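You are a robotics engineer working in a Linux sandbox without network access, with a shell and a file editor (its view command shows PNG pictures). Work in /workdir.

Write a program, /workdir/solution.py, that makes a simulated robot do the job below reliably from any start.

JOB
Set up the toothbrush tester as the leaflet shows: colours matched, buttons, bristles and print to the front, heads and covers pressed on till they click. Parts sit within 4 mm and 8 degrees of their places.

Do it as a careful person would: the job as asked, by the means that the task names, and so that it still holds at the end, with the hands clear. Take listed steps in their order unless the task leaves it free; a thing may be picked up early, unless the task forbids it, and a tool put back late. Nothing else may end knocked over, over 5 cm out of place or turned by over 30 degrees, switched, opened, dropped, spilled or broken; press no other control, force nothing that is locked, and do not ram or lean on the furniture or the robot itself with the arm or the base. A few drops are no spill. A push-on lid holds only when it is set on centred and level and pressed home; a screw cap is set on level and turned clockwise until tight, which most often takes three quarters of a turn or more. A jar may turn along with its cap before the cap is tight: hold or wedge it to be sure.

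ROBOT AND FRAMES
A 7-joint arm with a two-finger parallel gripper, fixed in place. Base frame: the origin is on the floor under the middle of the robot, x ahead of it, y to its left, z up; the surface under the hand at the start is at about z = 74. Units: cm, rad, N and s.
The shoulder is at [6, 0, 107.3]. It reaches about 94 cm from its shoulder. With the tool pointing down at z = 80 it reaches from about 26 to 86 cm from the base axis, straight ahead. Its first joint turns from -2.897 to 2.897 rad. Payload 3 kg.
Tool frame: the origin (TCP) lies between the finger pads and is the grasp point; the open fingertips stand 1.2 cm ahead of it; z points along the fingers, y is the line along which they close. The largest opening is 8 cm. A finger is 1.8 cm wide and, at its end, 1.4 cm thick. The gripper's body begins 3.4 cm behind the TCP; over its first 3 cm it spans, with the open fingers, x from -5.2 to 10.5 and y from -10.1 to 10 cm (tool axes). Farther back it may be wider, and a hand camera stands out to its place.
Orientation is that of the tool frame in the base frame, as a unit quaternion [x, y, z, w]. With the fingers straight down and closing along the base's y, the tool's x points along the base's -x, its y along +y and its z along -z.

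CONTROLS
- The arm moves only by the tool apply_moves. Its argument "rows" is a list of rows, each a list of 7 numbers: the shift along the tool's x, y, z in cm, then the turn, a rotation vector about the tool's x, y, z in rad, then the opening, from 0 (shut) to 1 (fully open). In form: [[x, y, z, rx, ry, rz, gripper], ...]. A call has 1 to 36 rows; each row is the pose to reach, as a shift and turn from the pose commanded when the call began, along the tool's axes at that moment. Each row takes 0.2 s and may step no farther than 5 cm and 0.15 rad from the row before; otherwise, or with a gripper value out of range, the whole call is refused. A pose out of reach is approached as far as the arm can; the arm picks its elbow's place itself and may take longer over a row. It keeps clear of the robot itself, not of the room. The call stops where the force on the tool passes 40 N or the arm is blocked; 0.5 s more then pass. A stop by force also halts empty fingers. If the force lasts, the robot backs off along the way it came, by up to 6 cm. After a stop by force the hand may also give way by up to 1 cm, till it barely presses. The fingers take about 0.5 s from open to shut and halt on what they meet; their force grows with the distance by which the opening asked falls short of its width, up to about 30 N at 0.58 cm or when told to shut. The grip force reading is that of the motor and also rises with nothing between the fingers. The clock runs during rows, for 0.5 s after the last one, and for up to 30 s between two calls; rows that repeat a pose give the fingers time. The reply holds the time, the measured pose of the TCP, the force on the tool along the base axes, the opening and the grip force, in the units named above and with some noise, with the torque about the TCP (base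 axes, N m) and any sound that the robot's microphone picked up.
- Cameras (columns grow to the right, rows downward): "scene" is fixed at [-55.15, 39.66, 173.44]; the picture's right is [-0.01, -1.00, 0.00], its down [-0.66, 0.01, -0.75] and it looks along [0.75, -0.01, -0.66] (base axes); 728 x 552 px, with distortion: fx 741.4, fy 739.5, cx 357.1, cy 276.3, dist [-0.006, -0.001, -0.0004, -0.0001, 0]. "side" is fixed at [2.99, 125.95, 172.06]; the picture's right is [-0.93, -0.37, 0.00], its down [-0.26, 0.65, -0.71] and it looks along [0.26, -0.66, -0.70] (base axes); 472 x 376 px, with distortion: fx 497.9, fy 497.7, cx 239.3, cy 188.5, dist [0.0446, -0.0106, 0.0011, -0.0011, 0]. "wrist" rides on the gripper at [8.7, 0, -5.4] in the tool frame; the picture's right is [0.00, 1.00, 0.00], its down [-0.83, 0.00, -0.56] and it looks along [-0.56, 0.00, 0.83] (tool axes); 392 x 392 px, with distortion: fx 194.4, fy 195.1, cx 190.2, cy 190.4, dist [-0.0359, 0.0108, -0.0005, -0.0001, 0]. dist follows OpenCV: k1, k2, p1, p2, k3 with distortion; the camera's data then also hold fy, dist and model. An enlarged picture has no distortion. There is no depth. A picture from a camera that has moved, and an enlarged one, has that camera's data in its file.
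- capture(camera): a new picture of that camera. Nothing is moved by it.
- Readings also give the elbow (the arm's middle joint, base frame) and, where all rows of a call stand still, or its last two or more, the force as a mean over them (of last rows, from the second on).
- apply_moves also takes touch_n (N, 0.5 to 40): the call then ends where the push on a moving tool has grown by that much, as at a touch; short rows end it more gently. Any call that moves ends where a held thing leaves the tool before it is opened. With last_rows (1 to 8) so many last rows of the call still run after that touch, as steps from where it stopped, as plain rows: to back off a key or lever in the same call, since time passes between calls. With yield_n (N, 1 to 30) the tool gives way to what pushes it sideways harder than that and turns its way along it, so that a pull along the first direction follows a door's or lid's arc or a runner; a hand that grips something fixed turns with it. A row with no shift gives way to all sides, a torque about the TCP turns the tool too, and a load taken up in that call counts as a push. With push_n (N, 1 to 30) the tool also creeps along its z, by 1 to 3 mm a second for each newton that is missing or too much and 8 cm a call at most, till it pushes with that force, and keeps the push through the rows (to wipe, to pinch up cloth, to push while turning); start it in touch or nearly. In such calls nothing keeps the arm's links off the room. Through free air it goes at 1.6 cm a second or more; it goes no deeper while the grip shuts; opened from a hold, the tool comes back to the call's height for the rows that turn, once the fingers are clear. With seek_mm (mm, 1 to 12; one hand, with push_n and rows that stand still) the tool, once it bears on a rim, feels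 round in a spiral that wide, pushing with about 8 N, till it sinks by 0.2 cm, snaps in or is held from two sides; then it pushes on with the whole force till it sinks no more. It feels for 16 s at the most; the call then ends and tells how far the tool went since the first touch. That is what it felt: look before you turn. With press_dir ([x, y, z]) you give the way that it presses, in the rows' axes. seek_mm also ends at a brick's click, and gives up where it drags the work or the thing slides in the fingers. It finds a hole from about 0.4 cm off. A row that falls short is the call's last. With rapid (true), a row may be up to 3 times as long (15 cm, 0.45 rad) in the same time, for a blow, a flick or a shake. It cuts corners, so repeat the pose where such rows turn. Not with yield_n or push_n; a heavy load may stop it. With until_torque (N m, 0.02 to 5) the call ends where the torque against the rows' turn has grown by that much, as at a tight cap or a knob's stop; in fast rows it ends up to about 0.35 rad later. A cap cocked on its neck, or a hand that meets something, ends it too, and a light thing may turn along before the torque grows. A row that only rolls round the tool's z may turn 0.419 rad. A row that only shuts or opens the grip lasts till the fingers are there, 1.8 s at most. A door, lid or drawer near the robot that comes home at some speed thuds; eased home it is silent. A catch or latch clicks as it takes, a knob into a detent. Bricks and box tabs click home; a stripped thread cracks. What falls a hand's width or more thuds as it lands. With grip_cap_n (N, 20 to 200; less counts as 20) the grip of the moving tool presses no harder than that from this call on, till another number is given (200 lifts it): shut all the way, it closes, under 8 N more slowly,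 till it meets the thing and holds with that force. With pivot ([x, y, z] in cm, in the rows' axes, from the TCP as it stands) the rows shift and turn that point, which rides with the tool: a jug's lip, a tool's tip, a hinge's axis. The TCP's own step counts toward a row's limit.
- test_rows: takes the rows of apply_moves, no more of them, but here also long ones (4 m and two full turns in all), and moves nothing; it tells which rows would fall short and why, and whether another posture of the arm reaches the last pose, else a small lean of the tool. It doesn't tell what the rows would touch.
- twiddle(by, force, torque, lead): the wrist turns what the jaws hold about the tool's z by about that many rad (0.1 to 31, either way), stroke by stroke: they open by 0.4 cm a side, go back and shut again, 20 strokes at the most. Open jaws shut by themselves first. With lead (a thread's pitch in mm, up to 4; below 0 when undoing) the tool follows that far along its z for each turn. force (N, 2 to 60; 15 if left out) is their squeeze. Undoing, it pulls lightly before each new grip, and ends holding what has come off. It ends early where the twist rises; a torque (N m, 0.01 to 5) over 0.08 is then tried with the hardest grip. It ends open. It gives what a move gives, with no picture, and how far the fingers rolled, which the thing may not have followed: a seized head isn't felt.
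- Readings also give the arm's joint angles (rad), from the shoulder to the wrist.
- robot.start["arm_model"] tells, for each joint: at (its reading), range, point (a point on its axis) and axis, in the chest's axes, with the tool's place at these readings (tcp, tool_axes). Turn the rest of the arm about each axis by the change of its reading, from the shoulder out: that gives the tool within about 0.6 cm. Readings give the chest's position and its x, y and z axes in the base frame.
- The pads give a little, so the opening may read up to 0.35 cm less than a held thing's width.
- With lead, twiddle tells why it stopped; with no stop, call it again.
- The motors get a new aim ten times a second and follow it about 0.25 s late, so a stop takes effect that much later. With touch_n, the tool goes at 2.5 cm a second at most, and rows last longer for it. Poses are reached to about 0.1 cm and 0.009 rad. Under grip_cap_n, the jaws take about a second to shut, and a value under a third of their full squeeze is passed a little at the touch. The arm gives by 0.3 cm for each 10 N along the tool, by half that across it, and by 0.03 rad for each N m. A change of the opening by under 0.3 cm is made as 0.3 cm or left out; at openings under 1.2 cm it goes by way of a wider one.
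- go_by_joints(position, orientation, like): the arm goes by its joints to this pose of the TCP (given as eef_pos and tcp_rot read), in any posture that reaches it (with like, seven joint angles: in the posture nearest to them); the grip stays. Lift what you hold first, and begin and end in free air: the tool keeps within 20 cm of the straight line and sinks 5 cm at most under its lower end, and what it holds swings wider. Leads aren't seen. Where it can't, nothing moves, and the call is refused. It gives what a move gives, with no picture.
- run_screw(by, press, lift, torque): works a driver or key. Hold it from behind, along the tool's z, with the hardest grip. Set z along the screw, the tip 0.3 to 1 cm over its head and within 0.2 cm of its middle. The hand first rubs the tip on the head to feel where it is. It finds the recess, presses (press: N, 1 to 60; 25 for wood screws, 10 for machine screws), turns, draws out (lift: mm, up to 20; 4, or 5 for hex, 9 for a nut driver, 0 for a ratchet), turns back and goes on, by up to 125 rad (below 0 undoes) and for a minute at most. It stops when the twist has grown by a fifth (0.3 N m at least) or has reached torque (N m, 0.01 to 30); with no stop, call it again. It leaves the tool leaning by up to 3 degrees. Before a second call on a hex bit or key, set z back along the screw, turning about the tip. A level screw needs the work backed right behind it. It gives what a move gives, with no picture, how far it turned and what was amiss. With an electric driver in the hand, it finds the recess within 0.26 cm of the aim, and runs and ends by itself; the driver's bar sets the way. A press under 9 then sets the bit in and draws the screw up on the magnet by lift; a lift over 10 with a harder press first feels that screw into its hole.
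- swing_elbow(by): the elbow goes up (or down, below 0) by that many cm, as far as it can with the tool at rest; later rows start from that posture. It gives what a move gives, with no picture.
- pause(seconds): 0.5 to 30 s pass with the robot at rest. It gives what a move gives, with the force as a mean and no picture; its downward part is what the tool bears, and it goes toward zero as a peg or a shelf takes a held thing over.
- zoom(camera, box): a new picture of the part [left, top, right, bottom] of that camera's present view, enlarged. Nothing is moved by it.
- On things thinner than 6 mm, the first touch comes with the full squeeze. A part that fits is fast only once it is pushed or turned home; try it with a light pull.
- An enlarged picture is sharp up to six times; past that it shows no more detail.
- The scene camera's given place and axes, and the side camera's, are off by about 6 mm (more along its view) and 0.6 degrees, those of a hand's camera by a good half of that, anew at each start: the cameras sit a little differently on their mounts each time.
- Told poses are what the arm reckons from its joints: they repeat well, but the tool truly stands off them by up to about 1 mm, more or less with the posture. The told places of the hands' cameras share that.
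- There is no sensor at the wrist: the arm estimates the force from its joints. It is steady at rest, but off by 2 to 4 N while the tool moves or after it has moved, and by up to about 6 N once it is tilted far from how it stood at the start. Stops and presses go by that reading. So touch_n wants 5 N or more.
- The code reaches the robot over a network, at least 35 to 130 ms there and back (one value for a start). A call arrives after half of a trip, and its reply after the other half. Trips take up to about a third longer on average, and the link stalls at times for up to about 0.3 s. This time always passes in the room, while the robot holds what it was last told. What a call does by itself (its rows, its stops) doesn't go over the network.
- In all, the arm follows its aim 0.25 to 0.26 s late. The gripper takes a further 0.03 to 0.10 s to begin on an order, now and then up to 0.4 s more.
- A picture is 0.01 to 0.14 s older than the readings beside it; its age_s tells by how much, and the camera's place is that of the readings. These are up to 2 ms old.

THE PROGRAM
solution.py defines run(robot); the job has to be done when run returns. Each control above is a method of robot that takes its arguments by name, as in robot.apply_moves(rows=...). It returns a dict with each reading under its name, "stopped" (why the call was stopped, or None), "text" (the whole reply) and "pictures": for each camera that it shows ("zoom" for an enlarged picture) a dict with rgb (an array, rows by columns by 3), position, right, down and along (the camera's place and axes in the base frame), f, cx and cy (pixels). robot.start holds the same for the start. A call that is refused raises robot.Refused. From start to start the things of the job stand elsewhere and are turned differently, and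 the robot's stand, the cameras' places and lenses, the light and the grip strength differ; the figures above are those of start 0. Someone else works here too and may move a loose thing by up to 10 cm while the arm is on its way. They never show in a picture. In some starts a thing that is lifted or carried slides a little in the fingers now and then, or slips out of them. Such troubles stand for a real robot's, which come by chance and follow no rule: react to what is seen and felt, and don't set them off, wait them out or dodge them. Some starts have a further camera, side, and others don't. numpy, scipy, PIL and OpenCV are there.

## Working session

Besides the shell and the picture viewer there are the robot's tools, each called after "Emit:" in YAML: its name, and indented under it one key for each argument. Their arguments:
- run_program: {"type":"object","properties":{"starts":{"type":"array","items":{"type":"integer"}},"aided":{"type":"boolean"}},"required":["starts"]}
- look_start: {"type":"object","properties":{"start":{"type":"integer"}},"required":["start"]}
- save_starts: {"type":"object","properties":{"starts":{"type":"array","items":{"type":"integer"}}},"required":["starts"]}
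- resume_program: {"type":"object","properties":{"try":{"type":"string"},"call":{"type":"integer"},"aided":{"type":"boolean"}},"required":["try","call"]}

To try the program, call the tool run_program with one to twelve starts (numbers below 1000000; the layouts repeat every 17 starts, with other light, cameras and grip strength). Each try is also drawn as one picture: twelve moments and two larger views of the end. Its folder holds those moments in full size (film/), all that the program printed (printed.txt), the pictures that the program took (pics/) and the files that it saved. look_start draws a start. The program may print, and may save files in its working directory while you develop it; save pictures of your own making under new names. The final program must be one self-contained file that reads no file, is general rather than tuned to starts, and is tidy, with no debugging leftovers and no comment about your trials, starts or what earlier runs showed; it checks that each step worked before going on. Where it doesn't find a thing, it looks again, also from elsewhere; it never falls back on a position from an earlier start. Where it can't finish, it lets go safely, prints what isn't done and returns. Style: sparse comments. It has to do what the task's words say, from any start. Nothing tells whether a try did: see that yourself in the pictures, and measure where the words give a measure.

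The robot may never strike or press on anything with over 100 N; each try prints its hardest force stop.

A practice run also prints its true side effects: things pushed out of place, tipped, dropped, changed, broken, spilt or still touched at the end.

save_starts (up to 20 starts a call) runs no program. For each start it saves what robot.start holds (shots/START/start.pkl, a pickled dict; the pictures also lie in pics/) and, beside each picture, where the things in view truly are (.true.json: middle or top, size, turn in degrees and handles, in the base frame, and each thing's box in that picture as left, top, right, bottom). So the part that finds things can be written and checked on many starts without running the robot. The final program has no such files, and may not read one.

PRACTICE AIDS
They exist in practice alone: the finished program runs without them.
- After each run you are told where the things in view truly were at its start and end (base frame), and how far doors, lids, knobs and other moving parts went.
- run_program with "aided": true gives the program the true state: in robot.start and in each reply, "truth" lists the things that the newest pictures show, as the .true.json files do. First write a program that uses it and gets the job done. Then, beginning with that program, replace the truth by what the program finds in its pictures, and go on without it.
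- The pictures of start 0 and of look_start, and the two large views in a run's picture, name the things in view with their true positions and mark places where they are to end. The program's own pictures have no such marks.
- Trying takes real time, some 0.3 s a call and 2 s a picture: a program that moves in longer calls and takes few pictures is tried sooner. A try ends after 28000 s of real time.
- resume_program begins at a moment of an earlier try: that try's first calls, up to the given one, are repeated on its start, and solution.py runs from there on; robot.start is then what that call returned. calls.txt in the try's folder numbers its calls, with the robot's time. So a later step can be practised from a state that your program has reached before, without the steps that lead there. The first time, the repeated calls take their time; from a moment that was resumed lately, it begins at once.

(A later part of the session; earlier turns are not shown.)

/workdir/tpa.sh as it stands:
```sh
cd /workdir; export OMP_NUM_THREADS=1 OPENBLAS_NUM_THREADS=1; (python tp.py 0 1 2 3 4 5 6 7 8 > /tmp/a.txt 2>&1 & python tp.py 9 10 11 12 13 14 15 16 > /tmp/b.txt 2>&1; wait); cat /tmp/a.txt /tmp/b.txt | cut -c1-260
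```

```bash
cd /workdir && sed -n 341,660p src/8_job.py
```

```text
        self.check_grip()
        self.put_aside(places=self.planner.beds(card))

    def slide(self, card):
        """Slides a card that lies flat towards the table's edge, with the open fingertips on its face."""
        arm = self.arm
        serving = self.serving(card)
        options = [grasp for grasp in GRASPS["card"] if any(map(grasp.akin, serving))]
        tools = self.planner.stroke(card, self.planner.way_to_edge(card, options))
        if len(tools) < 2:
            raise Trouble("there is no way to slide the card to the table's edge")
        arm.jaws(8)
        self.reach(shifted(tools[0], HOVER * Z), "the card")
        arm.trim(shifted(tools[0], -0.3 * Z), 0.3, touch_n=7)
        for T in tools[1:]:
            arm.press(arm.line(arm.aim, shifted(T, (arm.aim[2, 3] - T[2, 3]) * Z), 0.7), push_n=8)
        arm.shift(HOVER * Z, 0.5)
        card.T = tools[-1] @ inverse(tools[0]) @ card.T

    def take(self, part, direct=True):
        arm = self.arm
        if part.T is None:
            raise Trouble(f"the {part.name} was not found")
        grasp = self.approach(part, direct)
        tool = grasp.tool(part.T)
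        arm.trim(backed(tool, HOVER - 0.5))
        there = arm.trim(tool, 0.5, touch_n=9)
        if there:
            arm.jaws(0, 5)
        if not there or arm.opening < 0.1 or abs(arm.opening - grasp.width) > 0.55:
            part.shunned += (grasp.T,)
            arm.jaws(grasp.width + grasp.play)
            arm.through([backed(arm.aim, HOVER)], 1.0)
            raise Trouble(f"the fingers did not get round the {part.name}")
        part.refuted, self.attempts = (), 0
        self.lift(part, grasp)

    def lift(self, part, grasp):
        """Takes up the part that the fingers have shut on; they have centred it between them."""
        off = inverse(grasp.tool(part.T)) @ self.arm.at
        self.held, self.grip = part, inverse(grasp.T @ pose(off[:3, 3] * (1, 0, 1), turn(rotvec(off) * Y)))
        if grasp.skew:
            self.draw_in(part, grasp)
        self.arm.shift((2.5 if part.kind in SYMMETRY else HOVER) * Z, 0.8)

    def draw_in(self, card, grasp):
        """Slides the card with its holder into reach and sets it upright, as it binds in the slot if it leans."""
        holder = self.table.holders["card"]
        way = -np.sign(card.T[:3, 1] @ card.T[:3, 3]) * card.T[:3, 1]
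        for distance in 21 * abs(grasp.skew) + np.array([1.7, 1.5]):
            self.arm.trim(shifted(card.T @ inverse(self.grip), distance * way), 0.15)
        if holder.T is not None:
            holder.T = shifted(holder.T, distance * way)

    def deliver(self, part):
        """Mounts the held part, or takes it anew where the grip does not serve for that."""
        sure = self.sight_held() or self.attempts == 1
        choice = self.route(part, [self.held_grasp()], sure and self.attempts < 3)
        self.attempts += 1
        if choice is None:
            raise Trouble(f"there is no way to bring the {part.name} to its place")
        target = choice[1]
        if norm(target[:3, 3] - self.goal(part)[:3, 3]) > 0.01:
            self.set_down(part, target)
            if part.kind == "card":
                self.regrip(part, target)
            else:
                self.let_go()
        elif part.kind == "card":
            self.mount_card(part)
        else:
            self.mount(part, inverse(self.goal(part)) @ target)

    def set_down(self, part, T):
        """Lowers the held part onto the table."""
        arm = self.arm
        self.reach(shifted(T, HOVER * Z) @ inverse(self.grip), f"set the {part.name} down")
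        self.sight_held()
        arm.trim(shifted(T, 2 * Z) @ inverse(self.grip), 0.5, touch_n=9)
        arm.trim(shifted(T, -1.0 * Z) @ inverse(self.grip), 0.15, touch_n=7)
        self.check_grip()
        part.fallen = True

    def regrip(self, card, T):
        """Turns the loosened fingers on the standing card to a grasp that serves for mounting."""
        arm = self.arm
        grasp, _ = self.second_grasp(card, self.held_grasp(), T)
        arm.jaws(0.9, 6)
        arm.trim(T @ grasp.T, 0.5)
        arm.jaws(0, 5)
        card.T, self.attempts = T, 1
        self.lift(card, grasp)

    def put_aside(self, check=None, places=None):
        """Stands the held part on a free spot."""
        part = self.held
        choice = self.planner.link(part, [self.held_grasp()], places or self.planner.stopovers(part), check)
        if choice is None:
            raise Trouble(f"there is no room to set the {part.name} down")
        self.set_down(part, choice[1])
        self.let_go()

    def lower(self):
        """Sets the held part down on whatever is under it."""
        self.arm.shift((TABLE - self.held.points()[:, 2].min()) * Z, 0.4, touch_n=7)
        self.let_go()

    # ------------------------------------------------------------ mounting parts

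    def aim(self, part):
        self.sight_held()
        base = part.base
        slack = np.add(PLAY[base.kind], (0, 0, 0.2 * lean_of(self.arm.at) ** 2, 0, 0, 0))
        if not self.sight(base, slack, 0.5):
            if base is not self.plinth:
                self.confirm(base)
            raise Trouble(f"the {base.name} was not seen where it was")

    def short_of(self, part):
        return (self.arm.at @ self.grip)[2, 3] - self.goal(part)[2, 3]

    def feel(self):
        """Lets the tool feel round for the opening under the part."""
        self.arm.press([self.arm.aim] * 3, push_n=10, seek_mm=4)
        self.check_grip()

    def push(self, limit, home):
        """Pushes down in small steps, up to a force; tells whether the part went home."""
        for _ in range(14):
            if home() or self.arm.force[2] > limit:
                break
            self.arm.shift(-0.2 * Z, 0.07)
        return home()

    def clicked(self):
        return any("snap" in sound or "click" in sound for sound in self.arm.sounds)

    def mount(self, part, twist):
        arm, entry, clicks = self.arm, ENTRY[part.kind], part.kind in CLICKING

        def tool(rise):
            return shifted(self.goal(part) @ twist, rise * Z) @ inverse(self.grip)

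        def entered():
            return self.short_of(part) < (1.1 if clicks else 0.3)

        # A light part would bounce far from a height, so it stays low for as long as it can.
        if self.short_of(part) < -6:
            for station in self.planner.low_road(tool(entry + 2.2), arm.opening, (part, self.grip)):
                self.go(station)
            self.sight_held()
            self.reach(tool(entry + 2.2), f"bring the {part.name}")
        else:
            self.reach(tool(HOVER), f"bring the {part.name}")
            self.aim(part)
        for attempt in range(4):
            arm.trim(tool(entry + 1.2))
            self.aim(part)
            arm.trim(tool(entry + 0.35), 0.4)
            arm.sounds.clear()
            if arm.trim(tool(-0.4), 0.12, touch_n=11) or not entered():
                self.sight_held()
            if not entered() and (attempt or not clicks):
                self.feel()
            if entered():
                break
            arm.shift((entry + 1.2 - self.short_of(part)) * Z, 0.3)
        else:
            self.attempts += 1
            raise Trouble(f"the {part.name} did not go on")
        if clicks:
            self.push(33, lambda: self.clicked() or self.short_of(part) < -0.4)
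            part.clicked = self.clicked()
        else:
            self.push(14, lambda: self.short_of(part) < 0.2)
        self.let_go()
        self.confirm(part)

    def press_top(self, part):
        """Presses a head or cover home with the shut fingertips."""
        arm = self.arm
        top = apply(part.T, part.shape.vertices[:, 2].max() * Z)
        arm.jaws(0)
        self.reach(pose(top + 4.2 * Z, down(yaw_of(self.plinth.T) + FRONT)), f"press on the {part.name}")
        arm.sounds.clear()
        arm.shift(-4.5 * Z, 0.15, touch_n=8)
        self.push(45, self.clicked)
        part.clicked, firm = self.clicked(), arm.force[2] > 40
        arm.shift(HOVER * Z, 0.8)
        arm.jaws(4)
        self.confirm(part, firm)

    def straighten(self, head):
        """Turns a head on its handle, a little too far and back, which leaves the handle midway in its play."""
        arm, hold, spin = self.arm, GRASPS["head"][0], self.askew(head)
        arm.width = hold.width + hold.play
        self.reach(shifted(head.T @ hold.T, HOVER * Z), f"the {head.name}")
        if arm.trim(head.T @ hold.T, 0.5, touch_n=9):
            arm.jaws(0, 5)
            for back in (spin + np.copysign(0.08, spin), spin):
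                arm.trim(head.T @ standing(0, 0, 0, -back) @ hold.T)
        self.let_go()
        self.confirm(head)

    def mount_card(self, card):
        """Dips the corner under the hand into the slot, draws it to the slot's end and swings the rest in."""
        arm, depth, lean, inset = self.arm, ENTRY["card"], 0.13, 1.2
        side = np.sign(inverse(self.grip)[0, 3])

        def tool(lean, inset, dip):
            mouth = pose(((10 - inset) * side, 0, depth), turn(lean * side * Y))
            return self.goal(card) @ mouth @ pose((-10 * side, 0, -dip)) @ inverse(self.grip)

        def dipped():
            return apply(self.goal(card), depth * Z)[2] - apply(arm.at @ self.grip, 10 * side * X)[2]

        for station in self.planner.side_road(tool(lean, inset, -HOVER), side, arm.opening, (card, self.grip)):
            self.go(station)
        self.reach(tool(lean, inset, -HOVER), "bring the card")
        self.aim(card)
        for _ in range(3):
            arm.trim(tool(lean, inset, -1.5), 0.4, touch_n=9)
            self.aim(card)
            arm.trim(tool(lean, inset, 0.9), 0.1, touch_n=6)
            if dipped() < 0.6:
                self.feel()
            if dipped() > 0.6:
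                break
        else:
            arm.shift(HOVER * Z, 0.4)
            self.attempts += 2
            raise Trouble("the card did not find the slot")
        across = self.goal(card)[:3, 1]
        beside = (arm.at[:3, 3] - tool(lean, inset, 0.9)[:3, 3]) @ across * across
        for T in [tool(lean, inset, 0.9)] + [tool(share * lean, -0.25, 0.9) for share in (1, 0.6, 0.3, 0)]:
            arm.trim(shifted(T, beside), 0.15)
        arm.trim(shifted(tool(0, -0.1, depth + 0.3), beside), 0.12, touch_n=7)
        self.check_grip()
        self.let_go()
        self.confirm(card)

    def seated(self, part):
        goal = self.goal(part)
        middle = part.shape.vertices[:, 2].max() / 2 * Z
        return norm(apply(part.T, middle) - apply(goal, middle)) < 0.38 and norm(rotvec(inverse(goal) @ part.T)) < 0.13

    def askew(self, part):
        """How far a head's bristles are turned from the front; a few degrees count as nothing."""
        spin = wrap(yaw_of(part.T) - yaw_of(self.goal(part)))
        return spin if part.kind == "head" and abs(spin) > 0.1 else 0

    def confirm(self, part, pressed=False):
        """Checks in pictures that the part sits in its place."""
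        part.T, part.done, part.fallen = self.goal(part), False, True
        spins = np.arange(24) * np.pi / 12 if part.kind == "head" else (0,)
        starts = [part.T @ standing(0, 0, 0, spin) for spin in spins]
        seen = part.kind != "card" and self.sight(part, (0.3, 0.3, 0.1, 0.01, 0.01, 0.05), 0.4, starts)
        if not (seen and self.seated(part)):
            part.T = self.goal(part)
            starts = [T @ pose(rise * Z, turn(lean * X))
                      for T in starts for rise in (0, 0.7) for lean in (0, -0.04, 0.04)]
            views = self.views_of(part, 1, 3)
            found = best_fit(views, part, starts, (0.5, 0.5, 0.3, 0.05, 0.05, 0.1), 0.7, self.table.known())
            if found.share < 0.5:
                part.clicked = False
                raise Trouble(f"the {part.name} is not in its place")
            part.T = found.T
            if part.kind == "card" and part.lost is not None:
                self.table.tell_front(views, part)
        part.clicked = part.clicked or pressed and self.seated(part)
        part.done = part.clicked and not self.askew(part) if part.kind in CLICKING else self.seated(part)
        part.fallen = not part.done

    def perched(self, part):
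        """Whether a head or cover is on its base, so that it only wants pressing or turning."""
        return (part.kind in CLICKING and part.T is not None and not self.held
                and norm(part.T[:3, 3] - self.goal(part)[:3, 3]) < 1.2 and part.T[2, 2] > 0.97)

    # ------------------------------------------------------------ the whole

    def attempt(self, step, *arguments):
        """Runs a step; tells whether it got through."""
        try:
            step(*arguments)
        except (Trouble, self.arm.robot.Refused, ValueError, cv2.error) as trouble:
            print(trouble)
            return False
        return True

    def due(self):
        """The next part in the leaflet's order that can still be mounted."""
        return next((part for part in self.table.parts
                     if not part.done and part.tries < TRIES and (part.base is self.plinth or part.base.done)), None)

    def advance(self, part):
        part.tries += 1
        if self.held and self.held is not part:
            self.put_aside()
        if self.perched(part):
            return self.straighten(part) if self.askew(part) else self.press_top(part)
        if not self.held:
            self.take(part)
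        self.deliver(part)

    def work(self):
        if any(self.attempt(self.prepare) for _ in range(3)):
            while part := self.due():
                if not (self.attempt(self.advance, part) and self.due()):
                    self.attempt(self.survey)
        for last_resort in (self.put_aside, self.put_aside, self.put_aside, self.lower):
            if self.held and not self.attempt(last_resort):
                self.attempt(self.survey)
        left = [part.name for part in self.table.parts if not part.done]
        if left:
            self.attempt(self.withdraw)
        print("not done: " + ", ".join(left) if left else "the tester is set up")


def run(robot):
    Job(robot).work()
```

```bash
cd /workdir && time sh tpa.sh
```

```text
0 12s scar[9,0.00] DOWN[27.  3.] RE[9,0.97] SURVEY | the tester is set up
1 15s scar[9,0.00] DOWN[39. -9.] RE[9,0.97] SURVEY | the tester is set up
2 12s wcra gap2.2 bcov gap3.8 scar[9,0.00] DOWN[27. -0.] RE[9,0.97] SURVEY | the tester is set up
3 13s wcra gap2.6 scar[9,0.00] DOWN[ 30. -12.] RE[9,0.97] SURVEY | the tester is set up
4 12s scar[9,0.97] gap2.6 SURVEY | the tester is set up
5 13s scar[9,0.00] gap3.9 DOWN[ 21. -12.] RE[9,0.97] SURVEY | the tester is set up
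6 13s scar[9,0.00] DOWN[ 39. -12.] RE[9,0.97] SURVEY | the tester is set up
7 13s scar[9,0.00] DOWN[ 27. -12.] RE[9,0.97] SURVEY | the tester is set up
8 98s DOWN[-24. -12.] DOWN[-15. -12.] DOWN[-33. -12.] wcra t0.55 gap2.9 DOWN[  6. -12.] scar[9,0.97] SURVEY | the tester is set up
9 13s tcov gap3.3 pcov gap3.1 bcov gap3.7 scar[9,0.00] DOWN[ 27. -12.] RE[9,0.97] SURVEY | the tester is set up
10 11s FEWVIEWS tcov gap3.6 scar[9,0.97] SURVEY FEWVIEWS | the tester is set up
11 14s bcov t0.50 gap2.9 scar[9,0.00] DOWN[ 27. -12.] RE[9,0.97] SURVEY | the tester is set up
12 12s bcovn t0.50 gap2.0 scar[9,0.00] DOWN[ 27. -12.] RE[9,0.97] SURVEY | the tester is set up
13 14s scar[9,0.00!]s DOWN[ 27. -12.] RE[9,0.97] SURVEY | the tester is set up
14 12s phea gap4.0 scar[9,0.00] DOWN[ 21. -12.] RE[9,0.97] SURVEY | the tester is set up
15 15s wcra gap2.9 DRAGpink cover scar[9,0.00] DOWN[ 27. -12.] RE[9,0.97] SURVEY | the tester is set up
16 21s DOWN[-24. -12.] scar[-9,0.00!] DOWN[-24. -12.] RE[-9,0.97] SURVEY | the tester is set up
real	3m22.527s
user	5m0.564s
sys	0m0.436s
```

```bash
cd /workdir && cat src/1_geo.py src/5_arm.py src/6_eye.py
```

```text
"""Sets up the toothbrush tester as its leaflet shows: cradles, handles, heads, covers, back card.

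Lengths are in cm and poses are 4x4 matrices. A thing's origin is the middle of its foot, with z up and its
front towards -y.
"""
from dataclasses import dataclass, replace
from functools import cache, lru_cache
from itertools import islice, product, takewhile

import cv2
import numpy as np
from scipy import ndimage, optimize
from scipy.spatial import ConvexHull
from scipy.spatial.distance import cdist
from scipy.spatial.transform import Rotation

X, Y, Z = np.eye(3)
TABLE = 74.0
COLOURS = ("teal", "pink", "black")


class Trouble(Exception):
    """A step did not work."""


# ---------------------------------------------------------------- geometry

def pose(p=(0, 0, 0), R=None):
    T = np.eye(4)
    T[:3, 3] = p
    if R is not None:
        T[:3, :3] = R
    return T


def turn(w):
    return cv2.Rodrigues(np.asarray(w, float))[0]


def rotvec(R):
    return Rotation.from_matrix(R[:3, :3]).as_rotvec()


def standing(x, y, z, yaw):
    return pose((x, y, z), turn(yaw * Z))


def shifted(T, d):
    return pose(T[:3, 3] + d, T[:3, :3])


def inverse(T):
    return pose(-T[:3, :3].T @ T[:3, 3], T[:3, :3].T)


def apply(T, points):
    return np.asarray(points, float) @ T[:3, :3].T + T[:3, 3]


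def yaw_of(T):
    return np.arctan2(T[1, 0], T[0, 0])


def wrap(a, period=2 * np.pi):
    return (a + period / 2) % period - period / 2


def norm(v):
    return np.sqrt(np.einsum("...i,...i", v, v))


def unit(v):
    return v / norm(v)


def angle(a, b):
    return np.arccos(np.clip(unit(a) @ unit(b), -1, 1))


def down(yaw, tilt=0.0):
    """Tool axes with the camera's side towards yaw; a positive tilt swings the fingers towards that side."""
    return turn(yaw * Z) @ np.diag([1.0, -1, -1]) @ turn(tilt * Y)


def lean_of(R):
    """How far the fingers lean from straight down, for one set of tool axes or many."""
    return np.arccos(np.clip(-R[..., 2, 2], -1, 1))


def twist_of(R):
    """The yaw that is left of tool axes once their lean is taken out."""
    return np.arctan2(R[..., 1, 0] + R[..., 0, 1], R[..., 0, 0] - R[..., 1, 1])


def swing_of(R):
    axis = np.cross(-Z, R[:3, 2])
    return axis / max(norm(axis), 1e-9) * lean_of(R)


def box(xs, ys, zs):
    return np.array([[x, y, z] for x in xs for y in ys for z in zs], float)


def slab(a, b, z0, z1):
    return box((-a, a), (-b, b), (z0, z1))


def rounded(a, b, r, z, n=5):
    t = np.linspace(0, np.pi / 2, n)
    quarter = np.c_[a - r + r * np.cos(t), b - r + r * np.sin(t), np.full(n, z)]
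    return np.vstack([quarter * (i, j, 1) for i in (-1, 1) for j in (-1, 1)])


def lathe(*rings):
    t = np.linspace(0, 2 * np.pi, 32, endpoint=False)
    return np.vstack([np.c_[r * np.cos(t), r * np.sin(t), np.full(len(t), z)] for z, r in rings])


def disc(z, *rings):
    """Rings (y, radius) about a level axis that runs from front to back at height z."""
    return lathe(*rings)[:, [0, 2, 1]] + z * Z


# ---------------------------------------------------------------- the arm

# Places from the wrist's centre, along the sixth axis and towards the elbow, and the arm's radius there.
LIMBS = np.array([(0, 0, 5), (4, 0, 5.3), (8, 0, 5.3), (9, 7, 3.5), (8.5, 13, 3.5), (5, 18, 5), (0, 22, 6), (0, 30, 7)])


class Arm:
    """Moves the tool, keeps track of where it is and was told to be, and models the arm's reach."""

    def __init__(self, robot):
        self.robot = robot
        self.sounds = []
        self.read(robot.start)
        self.aim = self.at.copy()
        self.width = min(self.opening, 8.0)
        model = robot.start["arm_model"]
        chest = pose(robot.start["chest position"], np.array(robot.start["chest axes"]).T)
        self.zero, self.limits = np.array(model["at"]), np.array(model["range"])
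        self.pivots = apply(chest, model["point"])
        self.axes = np.array([unit(chest[:3, :3] @ axis) for axis in model["axis"]])
        self.tool = chest @ pose(model["tcp"], Rotation.from_matrix(np.array(model["tool_axes"]).T).as_matrix())

    def read(self, reply):
        self.at = pose(reply["eef_pos"], Rotation.from_quat(reply["tcp_rot"]).as_matrix())
        self.joints = np.array(reply["joint angles"])
        self.opening, self.force = reply["opening"], np.array(reply["force"])
        if reply.get("heard"):
            self.sounds.append(str(reply["heard"]))
        return reply.get("stopped")

    def chain(self, q):
        T, pivots, axes = np.eye(4), np.empty((7, 3)), np.empty((7, 3))
        for i in range(7):
            pivots[i], axes[i] = apply(T, self.pivots[i]), T[:3, :3] @ self.axes[i]
            R = turn(self.axes[i] * (q[i] - self.zero[i]))
            T = T @ pose(self.pivots[i] - R @ self.pivots[i], R)
        return T @ self.tool, pivots, axes

    def limbs(self, q):
        """Balls that fill the wrist and the forearm, as their centres and radii."""
        _, pivots, axes = self.chain(q)
        back = axes[4] * np.sign(axes[4] @ (pivots[3] - pivots[5]))
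        return pivots[5] + LIMBS[:, :2] @ np.array([axes[5], back]), LIMBS[:, 2]

    def bearing(self, T):
        d = T[..., :3, 3] - self.pivots[0]
        return np.arctan2(d[..., 1], d[..., 0])

    def roll(self, T, near=None):
        """What the last joint would read at this pose, were the fingers to point straight down."""
        near = self.limits[6].mean() if near is None else near
        return near + wrap(self.bearing(T) + np.pi - twist_of(T) - near)

    def solve(self, T):
        """Joint angles, elbow up, that reach the pose with some room to spare; None if there are none."""
        q = np.array([self.bearing(T), 0.3, 0, 1.9, 0, 0.9, self.roll(T)])
        low, high = self.limits[:, 0] + 0.08, self.limits[:, 1] - 0.08
        low[3], high[3] = 0.56, self.limits[3, 1] - 0.02
        middle = self.limits[6].mean()
        for _ in range(40):
            tool, pivots, axes = self.chain(q)
            error = np.r_[(T[:3, 3] - tool[:3, 3]) / 40, cv2.Rodrigues(T[:3, :3] @ tool[:3, :3].T)[0][:, 0]]
            if norm(error) < 2e-3:
                return q if low[6] < q[6] < high[6] else None
            J = np.vstack([np.cross(axes, tool[:3, 3] - pivots).T / 40, axes.T]) * (1, 1, 0, 1, 1, 1, 1)
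            step = J.T @ np.linalg.solve(J @ J.T + 1e-3 * np.eye(6), error)
            q = q + step / max(1, norm(step) / 0.5)
            q = np.r_[np.clip(q, low, high)[:6], middle + wrap(q[6] - middle)]
        return None

    def line(self, A, B, step=4.0, ease=False):
        """Poses from A to B; the tool turns the way round that the last joint allows."""
        swing_a, yaw_a, swing_b, yaw_b = swing_of(A), twist_of(A), swing_of(B), twist_of(B)
        spin, sweep = wrap(yaw_b - yaw_a), self.bearing(B) - self.bearing(A)
        if abs(spin - sweep) > 0.4:
            ends = (A, self.solve(A)), (B, self.solve(B))
            first, last = (self.roll(T, None if q is None else q[6]) for T, q in ends)
            spin = sweep - last + first
        rows = max(norm(B[:3, 3] - A[:3, 3]) / step, (abs(spin) + norm(swing_b - swing_a)) / 0.13)
        n = max(1, int(np.ceil(rows * (1.3 if ease else 1))))
        ts = np.arange(1, n + 1) / n
        if ease:
            ts = ts - 0.28 * np.sin(2 * np.pi * ts) / (2 * np.pi)
        return [pose(A[:3, 3] + t * (B[:3, 3] - A[:3, 3]),
                     turn(swing_a + t * (swing_b - swing_a)) @ down(yaw_a + t * spin)) for t in ts]

    def follow(self, poses, **options):
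        """Runs the tool through the poses; tells whether it got through without a stop."""
        for i in range(0, len(poses), 36):
            steps = [inverse(self.aim) @ T for T in poses[i:i + 36]]
            turns = [rotvec(step) for step in steps]
            for k in range(1, len(turns)):
                if norm(turns[k] - turns[k - 1]) > 3:
                    turns[k] = turns[k] - 2 * np.pi * unit(turns[k])
            rows = [[*map(float, step[:3, 3]), *map(float, w), self.width / 8] for step, w in zip(steps, turns)]
            stopped = self.read(self.robot.apply_moves(rows=rows, **options))
            self.aim = pose(poses[i:i + 36][-1][:3, 3], turn(rotvec(poses[i:i + 36][-1])))
            if stopped:
                same_axes = norm(rotvec(inverse(self.at) @ self.aim)) < 0.015 and "measured" not in stopped
                self.aim = pose(self.at[:3, 3], (self.aim if same_axes else self.at)[:3, :3])
                return False
        return True

    def through(self, stations, step=3.6):
        """Free moves along straight lines, to rest at the last station."""
        poses = [self.aim]
        for T in stations:
            poses += self.line(poses[-1], T, step, ease=True)
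        arrived = self.follow(poses[1:] + poses[-1:])
        off = inverse(self.at) @ self.aim
        if norm(off[:3, 3]) > 0.35 or norm(rotvec(off)) > 0.02:
            self.aim = self.at.copy()
        off = inverse(self.at) @ stations[-1]
        return arrived and norm(off[:3, 3]) < 0.8 and norm(rotvec(off)) < 0.04

    def by_joints(self, T, like):
        stopped = self.read(self.robot.go_by_joints(position=T[:3, 3].tolist(), like=like.tolist(),
                                                    orientation=Rotation.from_matrix(T[:3, :3]).as_quat().tolist()))
        self.aim = self.at.copy() if stopped else T
        return not stopped

    def raise_elbow(self):
        """Brings the elbow, which drifts as the tool travels, back up to where the model has it."""
        start, goal = self.joints, self.solve(self.aim)
        if goal is None or abs(goal - start)[6] > 2:
            return True
        count = int(abs(goal - start).max() / 0.4 + 0.7)
        try:
            return all(self.by_joints(self.aim, start + (goal - start) * (k + 1) / count) for k in range(count))
        except self.robot.Refused:
            return True

    def shift(self, d, step=1.0, **options):
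        return self.follow(self.line(self.aim, shifted(self.aim, d), step) + [shifted(self.aim, d)], **options)

    def trim(self, T, step=0.8, **options):
        """A short move that takes the measured pose, rather than the commanded one, to T."""
        target = pose(self.aim[:3, 3] + T[:3, 3] - self.at[:3, 3], T[:3, :3] @ self.at[:3, :3].T @ self.aim[:3, :3])
        return self.follow(self.line(self.aim, target, step) + [target], **options)

    def press(self, poses, **options):
        """Runs the tool through the poses while it finds its own height by pressing down."""
        self.follow(poses, press_dir=[float(v) for v in -self.aim[2, :3]], **options)
        self.aim = pose(self.at[:3, 3], self.aim[:3, :3])

    def jaws(self, width, rows=3, **options):
        self.width = float(np.clip(width, 0, 8))
        self.follow([self.aim] * rows, **options)


class Eye:
    """The wrist camera."""

    def __init__(self, arm):
        self.arm = arm
        self.mount = CAMERA.copy()
        self.lens = arm.robot.capture(camera="wrist")["pictures"]["wrist"]

    def zoom(self, frame, held=False):
        picture = self.arm.robot.zoom(camera="wrist", box=[int(v) for v in frame])["pictures"]["zoom"]
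        axes = np.stack([picture["right"], picture["down"], picture["along"]], 1)
        tool = pose(self.arm.at[:3, 3], Rotation.from_matrix(axes @ CAMERA[:3, :3].T).as_matrix())
        hand = [box((-3, 2.0), (-10, 10), (-5, -3.4))] + ([] if held else finger_pieces(self.arm.opening))
        view = View(picture, tool @ self.mount, [apply(tool, piece) for piece in hand])
        view.tool = tool
        return view

    def wide(self, load=()):
        view = self.zoom((0, 0, *self.lens["rgb"].shape[1::-1]))
        view.blind |= view.draw(load, grow=6)
        return view

    def shoot(self, points, margin=0.5, held=False):
        """An enlarged picture that just takes in these points."""
        q = apply(inverse(self.arm.at @ self.mount), points)
        depth = np.maximum(q[:, 2:], 1)
        pixels = self.lens["f"] * q[:, :2] / depth + (self.lens["cx"], self.lens["cy"])
        size = np.array(self.lens["rgb"].shape[1::-1])
        low, high = np.clip(pixels.min(0), 0, size), np.clip(pixels.max(0), 0, size)
        half = (high - low).max() / 2 + 3 + margin * self.lens["f"] / depth.mean()
        half = np.clip(half, size.max() / 12, size.min() / 2)
        middle = np.clip((low + high) / 2, half, size - half)
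        return self.zoom((*(middle - half), *(middle + half)), held)

    def station(self, target, yaw, elevation, distance):
        """The tool pose from which the camera sees the target a little above the fingers."""
        R = down(yaw, elevation - 1.13)
        sight = np.array([np.cos(yaw) * np.cos(elevation), np.sin(yaw) * np.cos(elevation), np.sin(elevation)])
        return pose(target + distance * sight - R @ CAMERA[:3, 3], R)

    def calibrate(self, views, plinth):
        """Finds how the camera really sits on the hand, and the plinth's pose, from views of the plinth's top."""
        start = plinth.T

        def place(x):
            for view in views:
                view.camera = view.tool @ CAMERA @ pose(x[:3], turn(x[3:6]))
            return start @ standing(*x[6:10])

        def misses(x):
            T = place(x)
            edges = [(((found - view.project(apply(T, points))) * normals).sum(1) - x[10]) * clear
                     for view, (points, normals, found, clear) in zip(views, pairs)]
            return np.concatenate(edges + [x[:3] / 0.5, x[3:6] / 0.01, x[10:] / 0.3])

        x = np.zeros(11)
        for reach in (20, 14, 9, 5, 3, 2):
            pairs = [matches(view, plinth, place(x), reach) for view in views]
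            result = optimize.least_squares(misses, x, loss="cauchy", f_scale=reach / 4,
                                            x_scale=[1] * 3 + [0.03] * 3 + [1] * 3 + [0.05, 10])
            x = result.x
        plinth.T = place(x)
        self.mount = CAMERA @ pose(x[:3], turn(x[3:6]))
        return np.median(abs(result.fun[result.fun != 0]))
```

```bash
cd /workdir && cat src/4_find.py
```

```text
# ---------------------------------------------------------------- finding things

# Bounds of brightness, log(red / green) and log(blue / green), all relative to the table.
TONES = {
    "teal": ((0.15, 1.4), (-9, -0.45), (-0.1, 0.32)),
    "pink": ((0.35, 2.0), (0.22, 9), (0.05, 0.4)),
    "blue": ((0.15, 1.0), (-9, 0.0), (0.36, 9)),
    "sky": ((0.6, 2.0), (-0.7, -0.09), (0.08, 0.45)),
    "white": ((1.2, 9), (-0.11, 0.09), (-0.07, 0.16)),
    "black": ((-9, 0.43), (-0.3, 0.2), (-0.03, 0.3)),
    "grey": ((0.15, 0.7), (-0.22, 0.12), (0.04, 0.28)),
    "table": ((0.62, 1.35), (-0.12, 0.12), (-0.1, 0.11)),
}


@lru_cache(200)
def ink_map(view, ink, local=False):
    """How well each pixel agrees with an ink, from 0 to 1."""
    colour = view.smooth / np.median(view.smooth[~view.blind], 0)
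    log, bright = np.log(colour + 0.03), colour.mean(2)
    if local:
        step = round(view.f / 47)
        around = cv2.medianBlur(np.clip(bright[::step, ::step] * 100, 0, 255).astype(np.uint8), 15)
        bright = bright / np.clip(cv2.resize(around, view.size) / 100, 0.92, 1.25)
    tones = bright, log[..., 0] - log[..., 1], log[..., 2] - log[..., 1]
    return np.prod([np.clip(np.minimum(tone - low, high - tone) / soft + 0.5, 0, 1)
                    for tone, (low, high), soft in zip(tones, TONES[ink], (0.16, 0.1, 0.08))], 0)


def probes(thing, rest):
    """Points that show the thing's ink from above, and points just round it, for a thing at that pose."""
    if thing.kind in ("leaflet", "card"):
        half, low, high, lean = (21, 1, 26.5, 0.53) if thing.kind == "leaflet" else (10, 5, 14, 0)
        board = rest @ pose(R=np.c_[X, Y, Z + lean * Y])
        across, up = np.linspace(1 - half, half - 1, 8), np.linspace(low, high - 1, 5)
        around = box((-half - 2, half + 2), (0,), up), box(across[::2], (0,), (-2, high + 2))
        return apply(board, box(across, (0,), up)), apply(board, np.vstack(around))
    solids = thing.shape.solids[:1] if thing.kind == "cradle" else thing.shape.solids
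    body = np.vstack([vertices for vertices, ink in solids if not ink])
    middle, half = (body.max(0) + body.min(0)) / 2, np.ptp(body, axis=0) / 2
    counts = np.clip(half + 0.25, 1, 6).astype(int)
    steps = [np.linspace(-1, 1, n) * max(0.55 * h, h - 0.9) * (n > 1) for h, n in zip(half, counts)]
    inner, body = apply(rest, box(*steps) + middle), apply(rest, body)
    top = body[:, 2].max()
    inner[:, 2] += (top - inner[:, 2]) * (0.6 if top < TABLE + 4 else 0.15)
    corners = cv2.boxPoints(cv2.minAreaRect(body[:, :2].astype(np.float32)))
    outer = []
    for a, b in zip(corners, np.roll(corners, 1, 0)):
        away = unit((a + b) / 2 - corners.mean(0)) * (0.8 + 0.3 * min(top - TABLE, 3))
        outer += [(*(a + t * (b - a) + away), inner[:, 2].mean()) for t in (0.15, 0.5, 0.85)]
    return inner, np.array(outer)


def patch(centre, radius, step):
    span = np.arange(-radius, radius + 0.01, step)
    return box(centre[0] + span, centre[1] + span, (0,))


def search(views, thing, rests, spots, others):
    """Tries the thing at all spots, resting in each of the given ways; gives the best pose and its score."""
    known = [(other, piece) for other in others for piece in other.pieces()]
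    alike = [piece for other, piece in known if other.kind == "leaflet" or other.ink == thing.ink
             or (thing.ink == "black" and other.ink == "grey" and other.kind != thing.kind + " holder")]
    inks, rings = [], []
    for view in views:
        ink = ring = np.where(view.draw(alike, grow=3), 0.15, ink_map(view, thing.ink, thing.kind == "cradle"))
        if thing.kind in ("cradle", "cover"):
            ring = np.maximum(ink, (1 - ink_map(view, "table")) * ~view.draw([piece for _, piece in known], grow=3))
        inks.append(np.dstack([ink * ~view.blind, ~view.blind]).astype(np.float32))
        rings.append(np.dstack([ring * ~view.blind, ~view.blind]).astype(np.float32))

    def inked(places, points, images):
        total = 0
        for view, image in zip(views, images):
            pixels = view.project(places[:, None] + points).astype(np.float32)
            total += np.vstack([cv2.remap(image, part, None, cv2.INTER_LINEAR).mean(1)
                                for part in np.array_split(pixels, len(pixels) // 30000 + 1)])
        return total[:, 0] / (total[:, 1] + 0.2 * (min(len(views), 5) - total[:, 1]).clip(0))

    level = probes(thing, rests[0])[0].mean(0) * Z
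    spots = spots[inked(spots, level[None], [cv2.dilate(image, np.ones((13, 13))) for image in inks]) > 0.3]
    for refuted in thing.refuted:
        spots = spots[norm(spots[:, :2] - refuted[:2]) > 1.5]
    best = None, 0.0
    for rest in rests if len(spots) else ():
        inner, outer = probes(thing, rest)
        places = spots - inner.mean(0) * (1, 1, 0)
        score = inked(places, inner, inks) - inked(places, outer, rings)
        if score.max() > best[1]:
            ties = places[(score > score.max() - 0.03) & (norm(places - places[score.argmax()]) < 3)]
            best = shifted(rest, ties.mean(0)), score.max()
    return best


# ---------------------------------------------------------------- what stands where

STORED = {"handle": 0.6, "head": 1.2, "card": 0.4}      # height of a part's foot in its holder
STAND = 30                                              # radius of the robot's stand
FLAT = (1.5, 1.5, 0, 0, 0, 0.2)
TIPS = {                                                # turns from upright in which a fallen part may rest
    "cradle": [0 * X, 1.57 * X, 1.57 * Y, 2.7 * X, 2.6 * Y],
    "handle": [tip * X for tip in (0, 1.57, 1.3, 1.85, 0.9)],
    "head": [tip * X for tip in (0, 1.57, 1.3, 1.85)],
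    "cover": [0 * X, 1.57 * X, np.pi * X],
    "card": [tip * X for tip in (0, 1.57, -1.57, 1.3, -1.3, 0.6, -0.6)],
}


def likenesses(thing, T):
    """The turns of a thing about its own axis that look much alike."""
    count, period = {"cradle": (2, np.pi), "cover": (2, np.pi / 2), "handle": (16, 2 * np.pi),
                     "head": (8, 2 * np.pi)}.get(thing.kind, (1, 0))
    return [T @ standing(0, 0, 0, k * period / count) for k in range(count)]


def missing(views, part):
    """Whether most of the views lack the part's colour at its place."""
    core = apply(part.T, np.outer((0.3, 0.5, 0.7), Z) * part.shape.solids[0][0][:, 2].max())
    inked = [view.sample(view.project(core), ink_map(view, part.ink, part.kind == "cradle")).mean()
             for view in views if view.shows(view.project(core)).all()]
    return bool(inked) and np.median(inked) < 0.5


def button_angle(view, T):
    return angle(-T[:3, 1], view.camera[:3, 3] - apply(T, 9.5 * Z))


def shows_button(views, T):
    """Whether one of the views shows a handle's white button where that pose has it."""
    for view in views:
        button, body = view.sample(view.project(apply(T, [(0, -1.26, 9.5), (0, -1.26, 10.8)])))[0, :, 1]
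        if button_angle(view, T) < 1.25 and button > 1.25 * body + 10:
            return True
    return False


class Table:
    """The things of the job, and where they were last seen."""

    def __init__(self):
        self.plinth, self.leaflet = Thing("plinth", "blue"), Thing("leaflet", "white")
        self.holders = {kind: Thing(name + " holder", "grey")
                        for kind, name in (("handle", "handle"), ("head", "head"), ("card", "poster"))}
        self.parts = [Thing("cradle", "white") for _ in POCKETS]
        self.parts += [Thing(kind, ink) for kind in ("handle", "head", "cover") for ink in COLOURS]
        self.parts.append(Thing("card", "sky"))
        self.views = []
        self.edge = None        # a pose on the table's front edge, with y inwards

    def known(self, *but):
        things = self.plinth, self.leaflet, *self.holders.values(), *self.parts
        return [thing for thing in things if thing.T is not None and thing not in but]

    def ground(self, spots, inset=0.0):
        """The height over the table of the plinth or holder that is under each spot."""
        heights = np.zeros(len(spots))
        for stand in self.known(self.leaflet, *self.parts):
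            top = stand.shape.solids[0][0].max(0)
            heights[(abs(apply(inverse(stand.T), spots))[:, :2] < top[:2] - inset).all(1)] = top[2]
        return heights

    def seek(self, views, thing, centre, radius):
        """Looks for an upright thing round a centre; notes its pose if it is there."""
        large = np.ptp(thing.shape.vertices[:, 0]) > 10
        count = 22 if large else 8 if thing.kind == "cradle" else 1
        yaws = np.arctan2(centre[1], centre[0]) - np.pi / 2 + wrap(np.arange(count) * np.pi / count, np.pi)
        rests = [standing(0, 0, TABLE + STORED.get(thing.kind, 0), yaw) for yaw in yaws]
        T, score = search(views, thing, rests, patch(centre, radius, 1.0 if large else 0.45), self.known(thing))
        thing.T = None
        if score > (0.6 if thing.kind == "cover" else 0.33):
            starts = [T] if thing.kind in ROUND else likenesses(thing, T)
            slack = FLAT[:5] + (0 if thing.kind in ROUND else 0.2,)
            found = best_fit(views, thing, starts, slack, 3 if large else 0.7, self.known())
            thing.T = found.T if found.share > 0.45 else None if large else T
        return thing.T is not None

    def seek_stored(self, views, part):
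        """Looks for a part in the sockets of its holder."""
        holder = self.holders[part.kind]
        if holder.T is None:
            return False
        sockets = apply(holder.T, box(SOCKETS[part.kind], (0,), (0,))) * (1, 1, 0)
        rest = pose((0, 0, TABLE + STORED[part.kind]), holder.T[:3, :3])
        T, score = search(views, part, [rest], np.vstack([patch(s, 0.3, 0.15) for s in sockets]), self.known(part))
        part.T = shifted(rest, sockets[norm(sockets - T[:3, 3]).argmin()]) if score > 0.2 else None
        return part.T is not None

    def guesses(self, views, part, spots):
        """For each way that a fallen part may rest, the pose that its colour suggests; the likeliest first."""
        found, heights = [], self.ground(spots)
        low = (part.kind in self.holders) | (self.ground(spots, 1.5) == 0)
        spots = np.vstack([spots[low], (spots + np.outer(heights, Z))[heights > 0]])
        for tip in TIPS[part.kind]:
            rests = [part.resting(turn(yaw * Z) @ turn(tip)) for yaw in np.arange(24) * np.pi / 12]
            found.append(search(views, part, rests, spots, self.known(part)))
        return [T for T, score in sorted(found, key=lambda guess: -guess[1]) if score > 0.3]

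    def settle(self, views, part):
        """Measures the whole pose of a fallen part in close views; tells whether it is there."""
        starts, pivot = [part.T], pose(part.shape.vertices.mean(0))
        for T in self.guesses(views, part, patch(part.middle(), 3, 0.3)):
            if part.kind in ROUND:
                ends = [T] if T[2, 2] > 0.9 else [T, T @ pivot @ pose(R=turn(np.pi * Y)) @ inverse(pivot)]
                starts += [end @ standing(0, 0, 0, k * np.pi / 2) for end in ends for k in range(4)]
            else:
                middle = pose(part.middle(T))
                yaws = np.arange(12) * np.pi / 6 if part.kind != "card" else (0, np.pi)
                starts += [middle @ standing(0, 0, 0, yaw) @ inverse(middle) @ T for yaw in yaws]
        settings = (1, 1, 0.5, 0.1, 0.1, 0.3), 0.6 + 0.06 * part.size, self.known()
        found = best_fit(views, part, starts, *settings)
        if found.share < 0.9:
            centred = [shifted(T, (part.middle(found.T) - part.middle(T)) * (1, 1, 0)) for T in starts]
            found = best_fit(views, part, [found.T] + centred, *settings)
        # A cradle's outline is the same either way up, but its peg cannot be sunk in what it rests on.
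        peg = apply(found.T, [3.2 * Z])
        if part.kind == "cradle" and peg[0, 2] < TABLE + self.ground(peg)[0] - 0.4:
            found.T = found.T @ pose(2.2 * Z, turn(np.pi * X))
        starts = likenesses(part, found.T)
        if part.kind == "handle":
            unseen = max(starts, key=lambda T: min(button_angle(view, T) for view in views))
            starts = [T @ standing(0, 0, 0, spin) for T in starts if shows_button(views, T)
                      for spin in (0, -0.2, 0.2, -0.4, 0.4)] or [unseen]
        found = best_fit(views, part, starts, (0.5, 0.5, 0.5, 0.2, 0.2, 0.2), 0.4, self.known())
        middle = part.middle(found.T)
        if found.share <= 0.6 or middle[2] < TABLE + self.ground(middle[None], 0.2)[0] - 0.3:
            return False
        lowest = min(part.points(found.T), key=lambda point: point[2])
        sunk = TABLE + self.ground(lowest[None])[0] - lowest[2]
        part.T = shifted(found.T, sunk * (abs(sunk) < 0.4) * Z)
        part.faced = part.kind != "handle" or shows_button(views, found.T)
        # One end of a fallen part can pass for a cover of its colour.
        for other in self.parts:
            if other is not part and other.ink == part.ink and other.T is not None and not other.done:
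                if other.kind == "cover" and norm(apply(part.T, part.shape.skin) - other.middle()).min() < 0.8:
                    other.refuted, other.T = (*other.refuted, other.middle()), None
        return True

    def tell_front(self, views, card):
        """Turns the card's pose to agree with its print, which has a dark band at the foot. Its back is plain."""
        view = max(views, key=lambda view: abs(unit(apply(inverse(card.T), view.camera[:3, 3]))[1]))
        reds = []
        for z in (3.0, 7.0, 11.0):
            points = apply(card.T, box(np.arange(-9, 9.1, 0.5), (0,), (z,)))
            free = ~np.any([other.hides(view.camera[:3, 3], points) for other in self.known(card)], 0)
            reds.append(np.median(view.sample(view.project(points[free if free.any() else ~free]))[..., 0]))
        foot, top = np.array(reds)[::2] < 0.6 * reds[1]
        if (foot or top) != (apply(inverse(card.T), view.camera[:3, 3])[1] < 0):
            card.T = card.T @ standing(0, 0, 0, np.pi)
        swung_round = card.lost is not None and abs(card.T[2, 2]) < 0.3 and card.T[:3, 0] @ card.lost[:3, 0] < 0
        if not foot and (top or swung_round):
            card.T = card.T @ pose(14 * Z, turn(np.pi * Y))

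    def take_stock(self, views, held=None):
        """Finds the leaflet, the holders and the loose parts; gives the parts that it could not find."""
        self.views, centre = views, self.plinth.T[:3, 3]
        if self.edge is None:
            self.find_edge()
        loose = [part for part in self.parts if not (part.done or part.clicked or part is held)]
        before = {part: part.T for part in loose}
        for part in loose:
            part.T = None
        self.follow(views, self.leaflet, centre, 60)
        for kind in ("card", "handle", "head", "cradle", "cover"):
            parts = sorted((part for part in loose if part.kind == kind and not part.fallen),
                           key=lambda part: part.ink != "pink")
            holder = self.holders.get(kind)
            if holder and parts and self.seek(views, parts[0], centre, 65):
                self.follow(views, holder, parts[0].T[:3, 3], 8)
            elif holder and holder.T is not None:
                self.follow(views, holder, holder.T[:3, 3], 14)
            for part in parts:
                if kind in ROUND and self.seek_stored(views, part):
                    continue
                if kind == "card" or before[part] is None or not self.seek(views, part, before[part][:3, 3], 0.9):
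                    self.seek(views, part, centre, 65)
        for part in loose:
            if part.fallen:
                part.T = next(iter(self.guesses(views, part, patch(centre, 65, 0.6))), None)
        return [part for part in loose if part.T is None]

    def follow(self, views, thing, centre, radius):
        """Looks for a large thing unless it is seen where it was. It keeps its pose if it is not found."""
        before = thing.T
        if before is None or fit(views, thing, before, (0.2, 0.2, 0, 0, 0, 0.01), 0.3, self.known()).share < 0.6:
            if not self.seek(views, thing, centre, radius):
                thing.T = before

    def bare(self, points):
        """Whether the last wide pictures show the bare table at all these points."""
        seen = np.zeros(len(points))
        for view in self.views:
            pixels = view.project(points)
            seen = np.maximum(seen, view.sample(pixels, ink_map(view, "table"))[0] * view.shows(pixels))
        return seen > 0.6

    def bears(self, part, T):
        """Whether the table reaches under the whole of the part, were it at T."""
        points = part.points(T)
        corners = cv2.boxPoints(cv2.minAreaRect(points[:, :2].astype(np.float32)))
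        return self.bare(np.c_[corners, np.full(4, TABLE)]).all()

    def find_edge(self):
        """Finds the table's front edge, as the clearest long step in colour before the plinth."""
        depths, clearest = np.arange(-45, -8, 0.2), 0.03
        for yaw in np.linspace(-0.2, 0.2, 81):
            frame, steps = self.plinth.T @ standing(0, 0, 0, yaw), []
            for view in self.views:
                pixels = view.project(apply(frame, box(np.arange(-45, 46, 3), depths, (0,))))
                colours = np.log(view.sample(pixels)[0].clip(0) + 5).reshape(-1, len(depths), 3)
                seen = view.shows(pixels).reshape(-1, len(depths))
                steps.append(np.ma.array(norm(colours[:, 2:] - colours[:, :-2]), mask=~(seen[:, 2:] & seen[:, :-2])))
            steps = np.ma.vstack(steps)
            clear = np.where(steps.count(0) > 30, np.ma.median(steps, 0).filled(0), 0)
            if clear.max() > clearest:
                clearest, self.edge = clear.max(), frame @ pose(depths[clear.argmax() + 1] * Y)

    def inset(self, points):
        """How far points lie inside the table's front edge."""
        return np.inf if self.edge is None else apply(inverse(self.edge), points)[..., 1]

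    def gap(self, points):
        """How far a set of points keeps over the table, or else beyond its edge and the robot's stand."""
        beyond = np.minimum(-self.inset(points), norm(points[..., :2]) - STAND)
        return np.maximum(points[..., 2].min(-1) - TABLE, beyond.min(-1))

    def read_labels(self, view):
        """Gives each part its place, by the colours of the labels on the plinth's front."""
        spots = [view.project(apply(self.plinth.T, box(u + np.linspace(-1.5, 1.5, 7), (-6,), (1.3, 1.5, 1.7))))
                 for u in POCKETS]
        labels = np.log([np.median(view.sample(pixels)[0], 0) + 3 for pixels in spots])
        redness = labels[:, 0] - labels[:, 1]
        teal, black, pink = np.argsort(redness)
        if min(redness[pink] - redness[black], redness[black] - redness[teal]) < 0.2:
            return False
        for k, pocket in enumerate((teal, pink, black)):
            cradle, handle, head, cover = self.parts[k:12:3]
            cradle.base, cradle.seat = self.plinth, (POCKETS[pocket], -1.2, 2.3)
            handle.base, handle.seat = cradle, (0, 0, 2.2)
            head.base, head.seat = handle, (0, 0, 13.0)
            cover.base, cover.seat = head, (0, -0.3, 5.1)
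        self.parts[-1].base, self.parts[-1].seat = self.plinth, (0, 4.6, 1.2)
        return True
```

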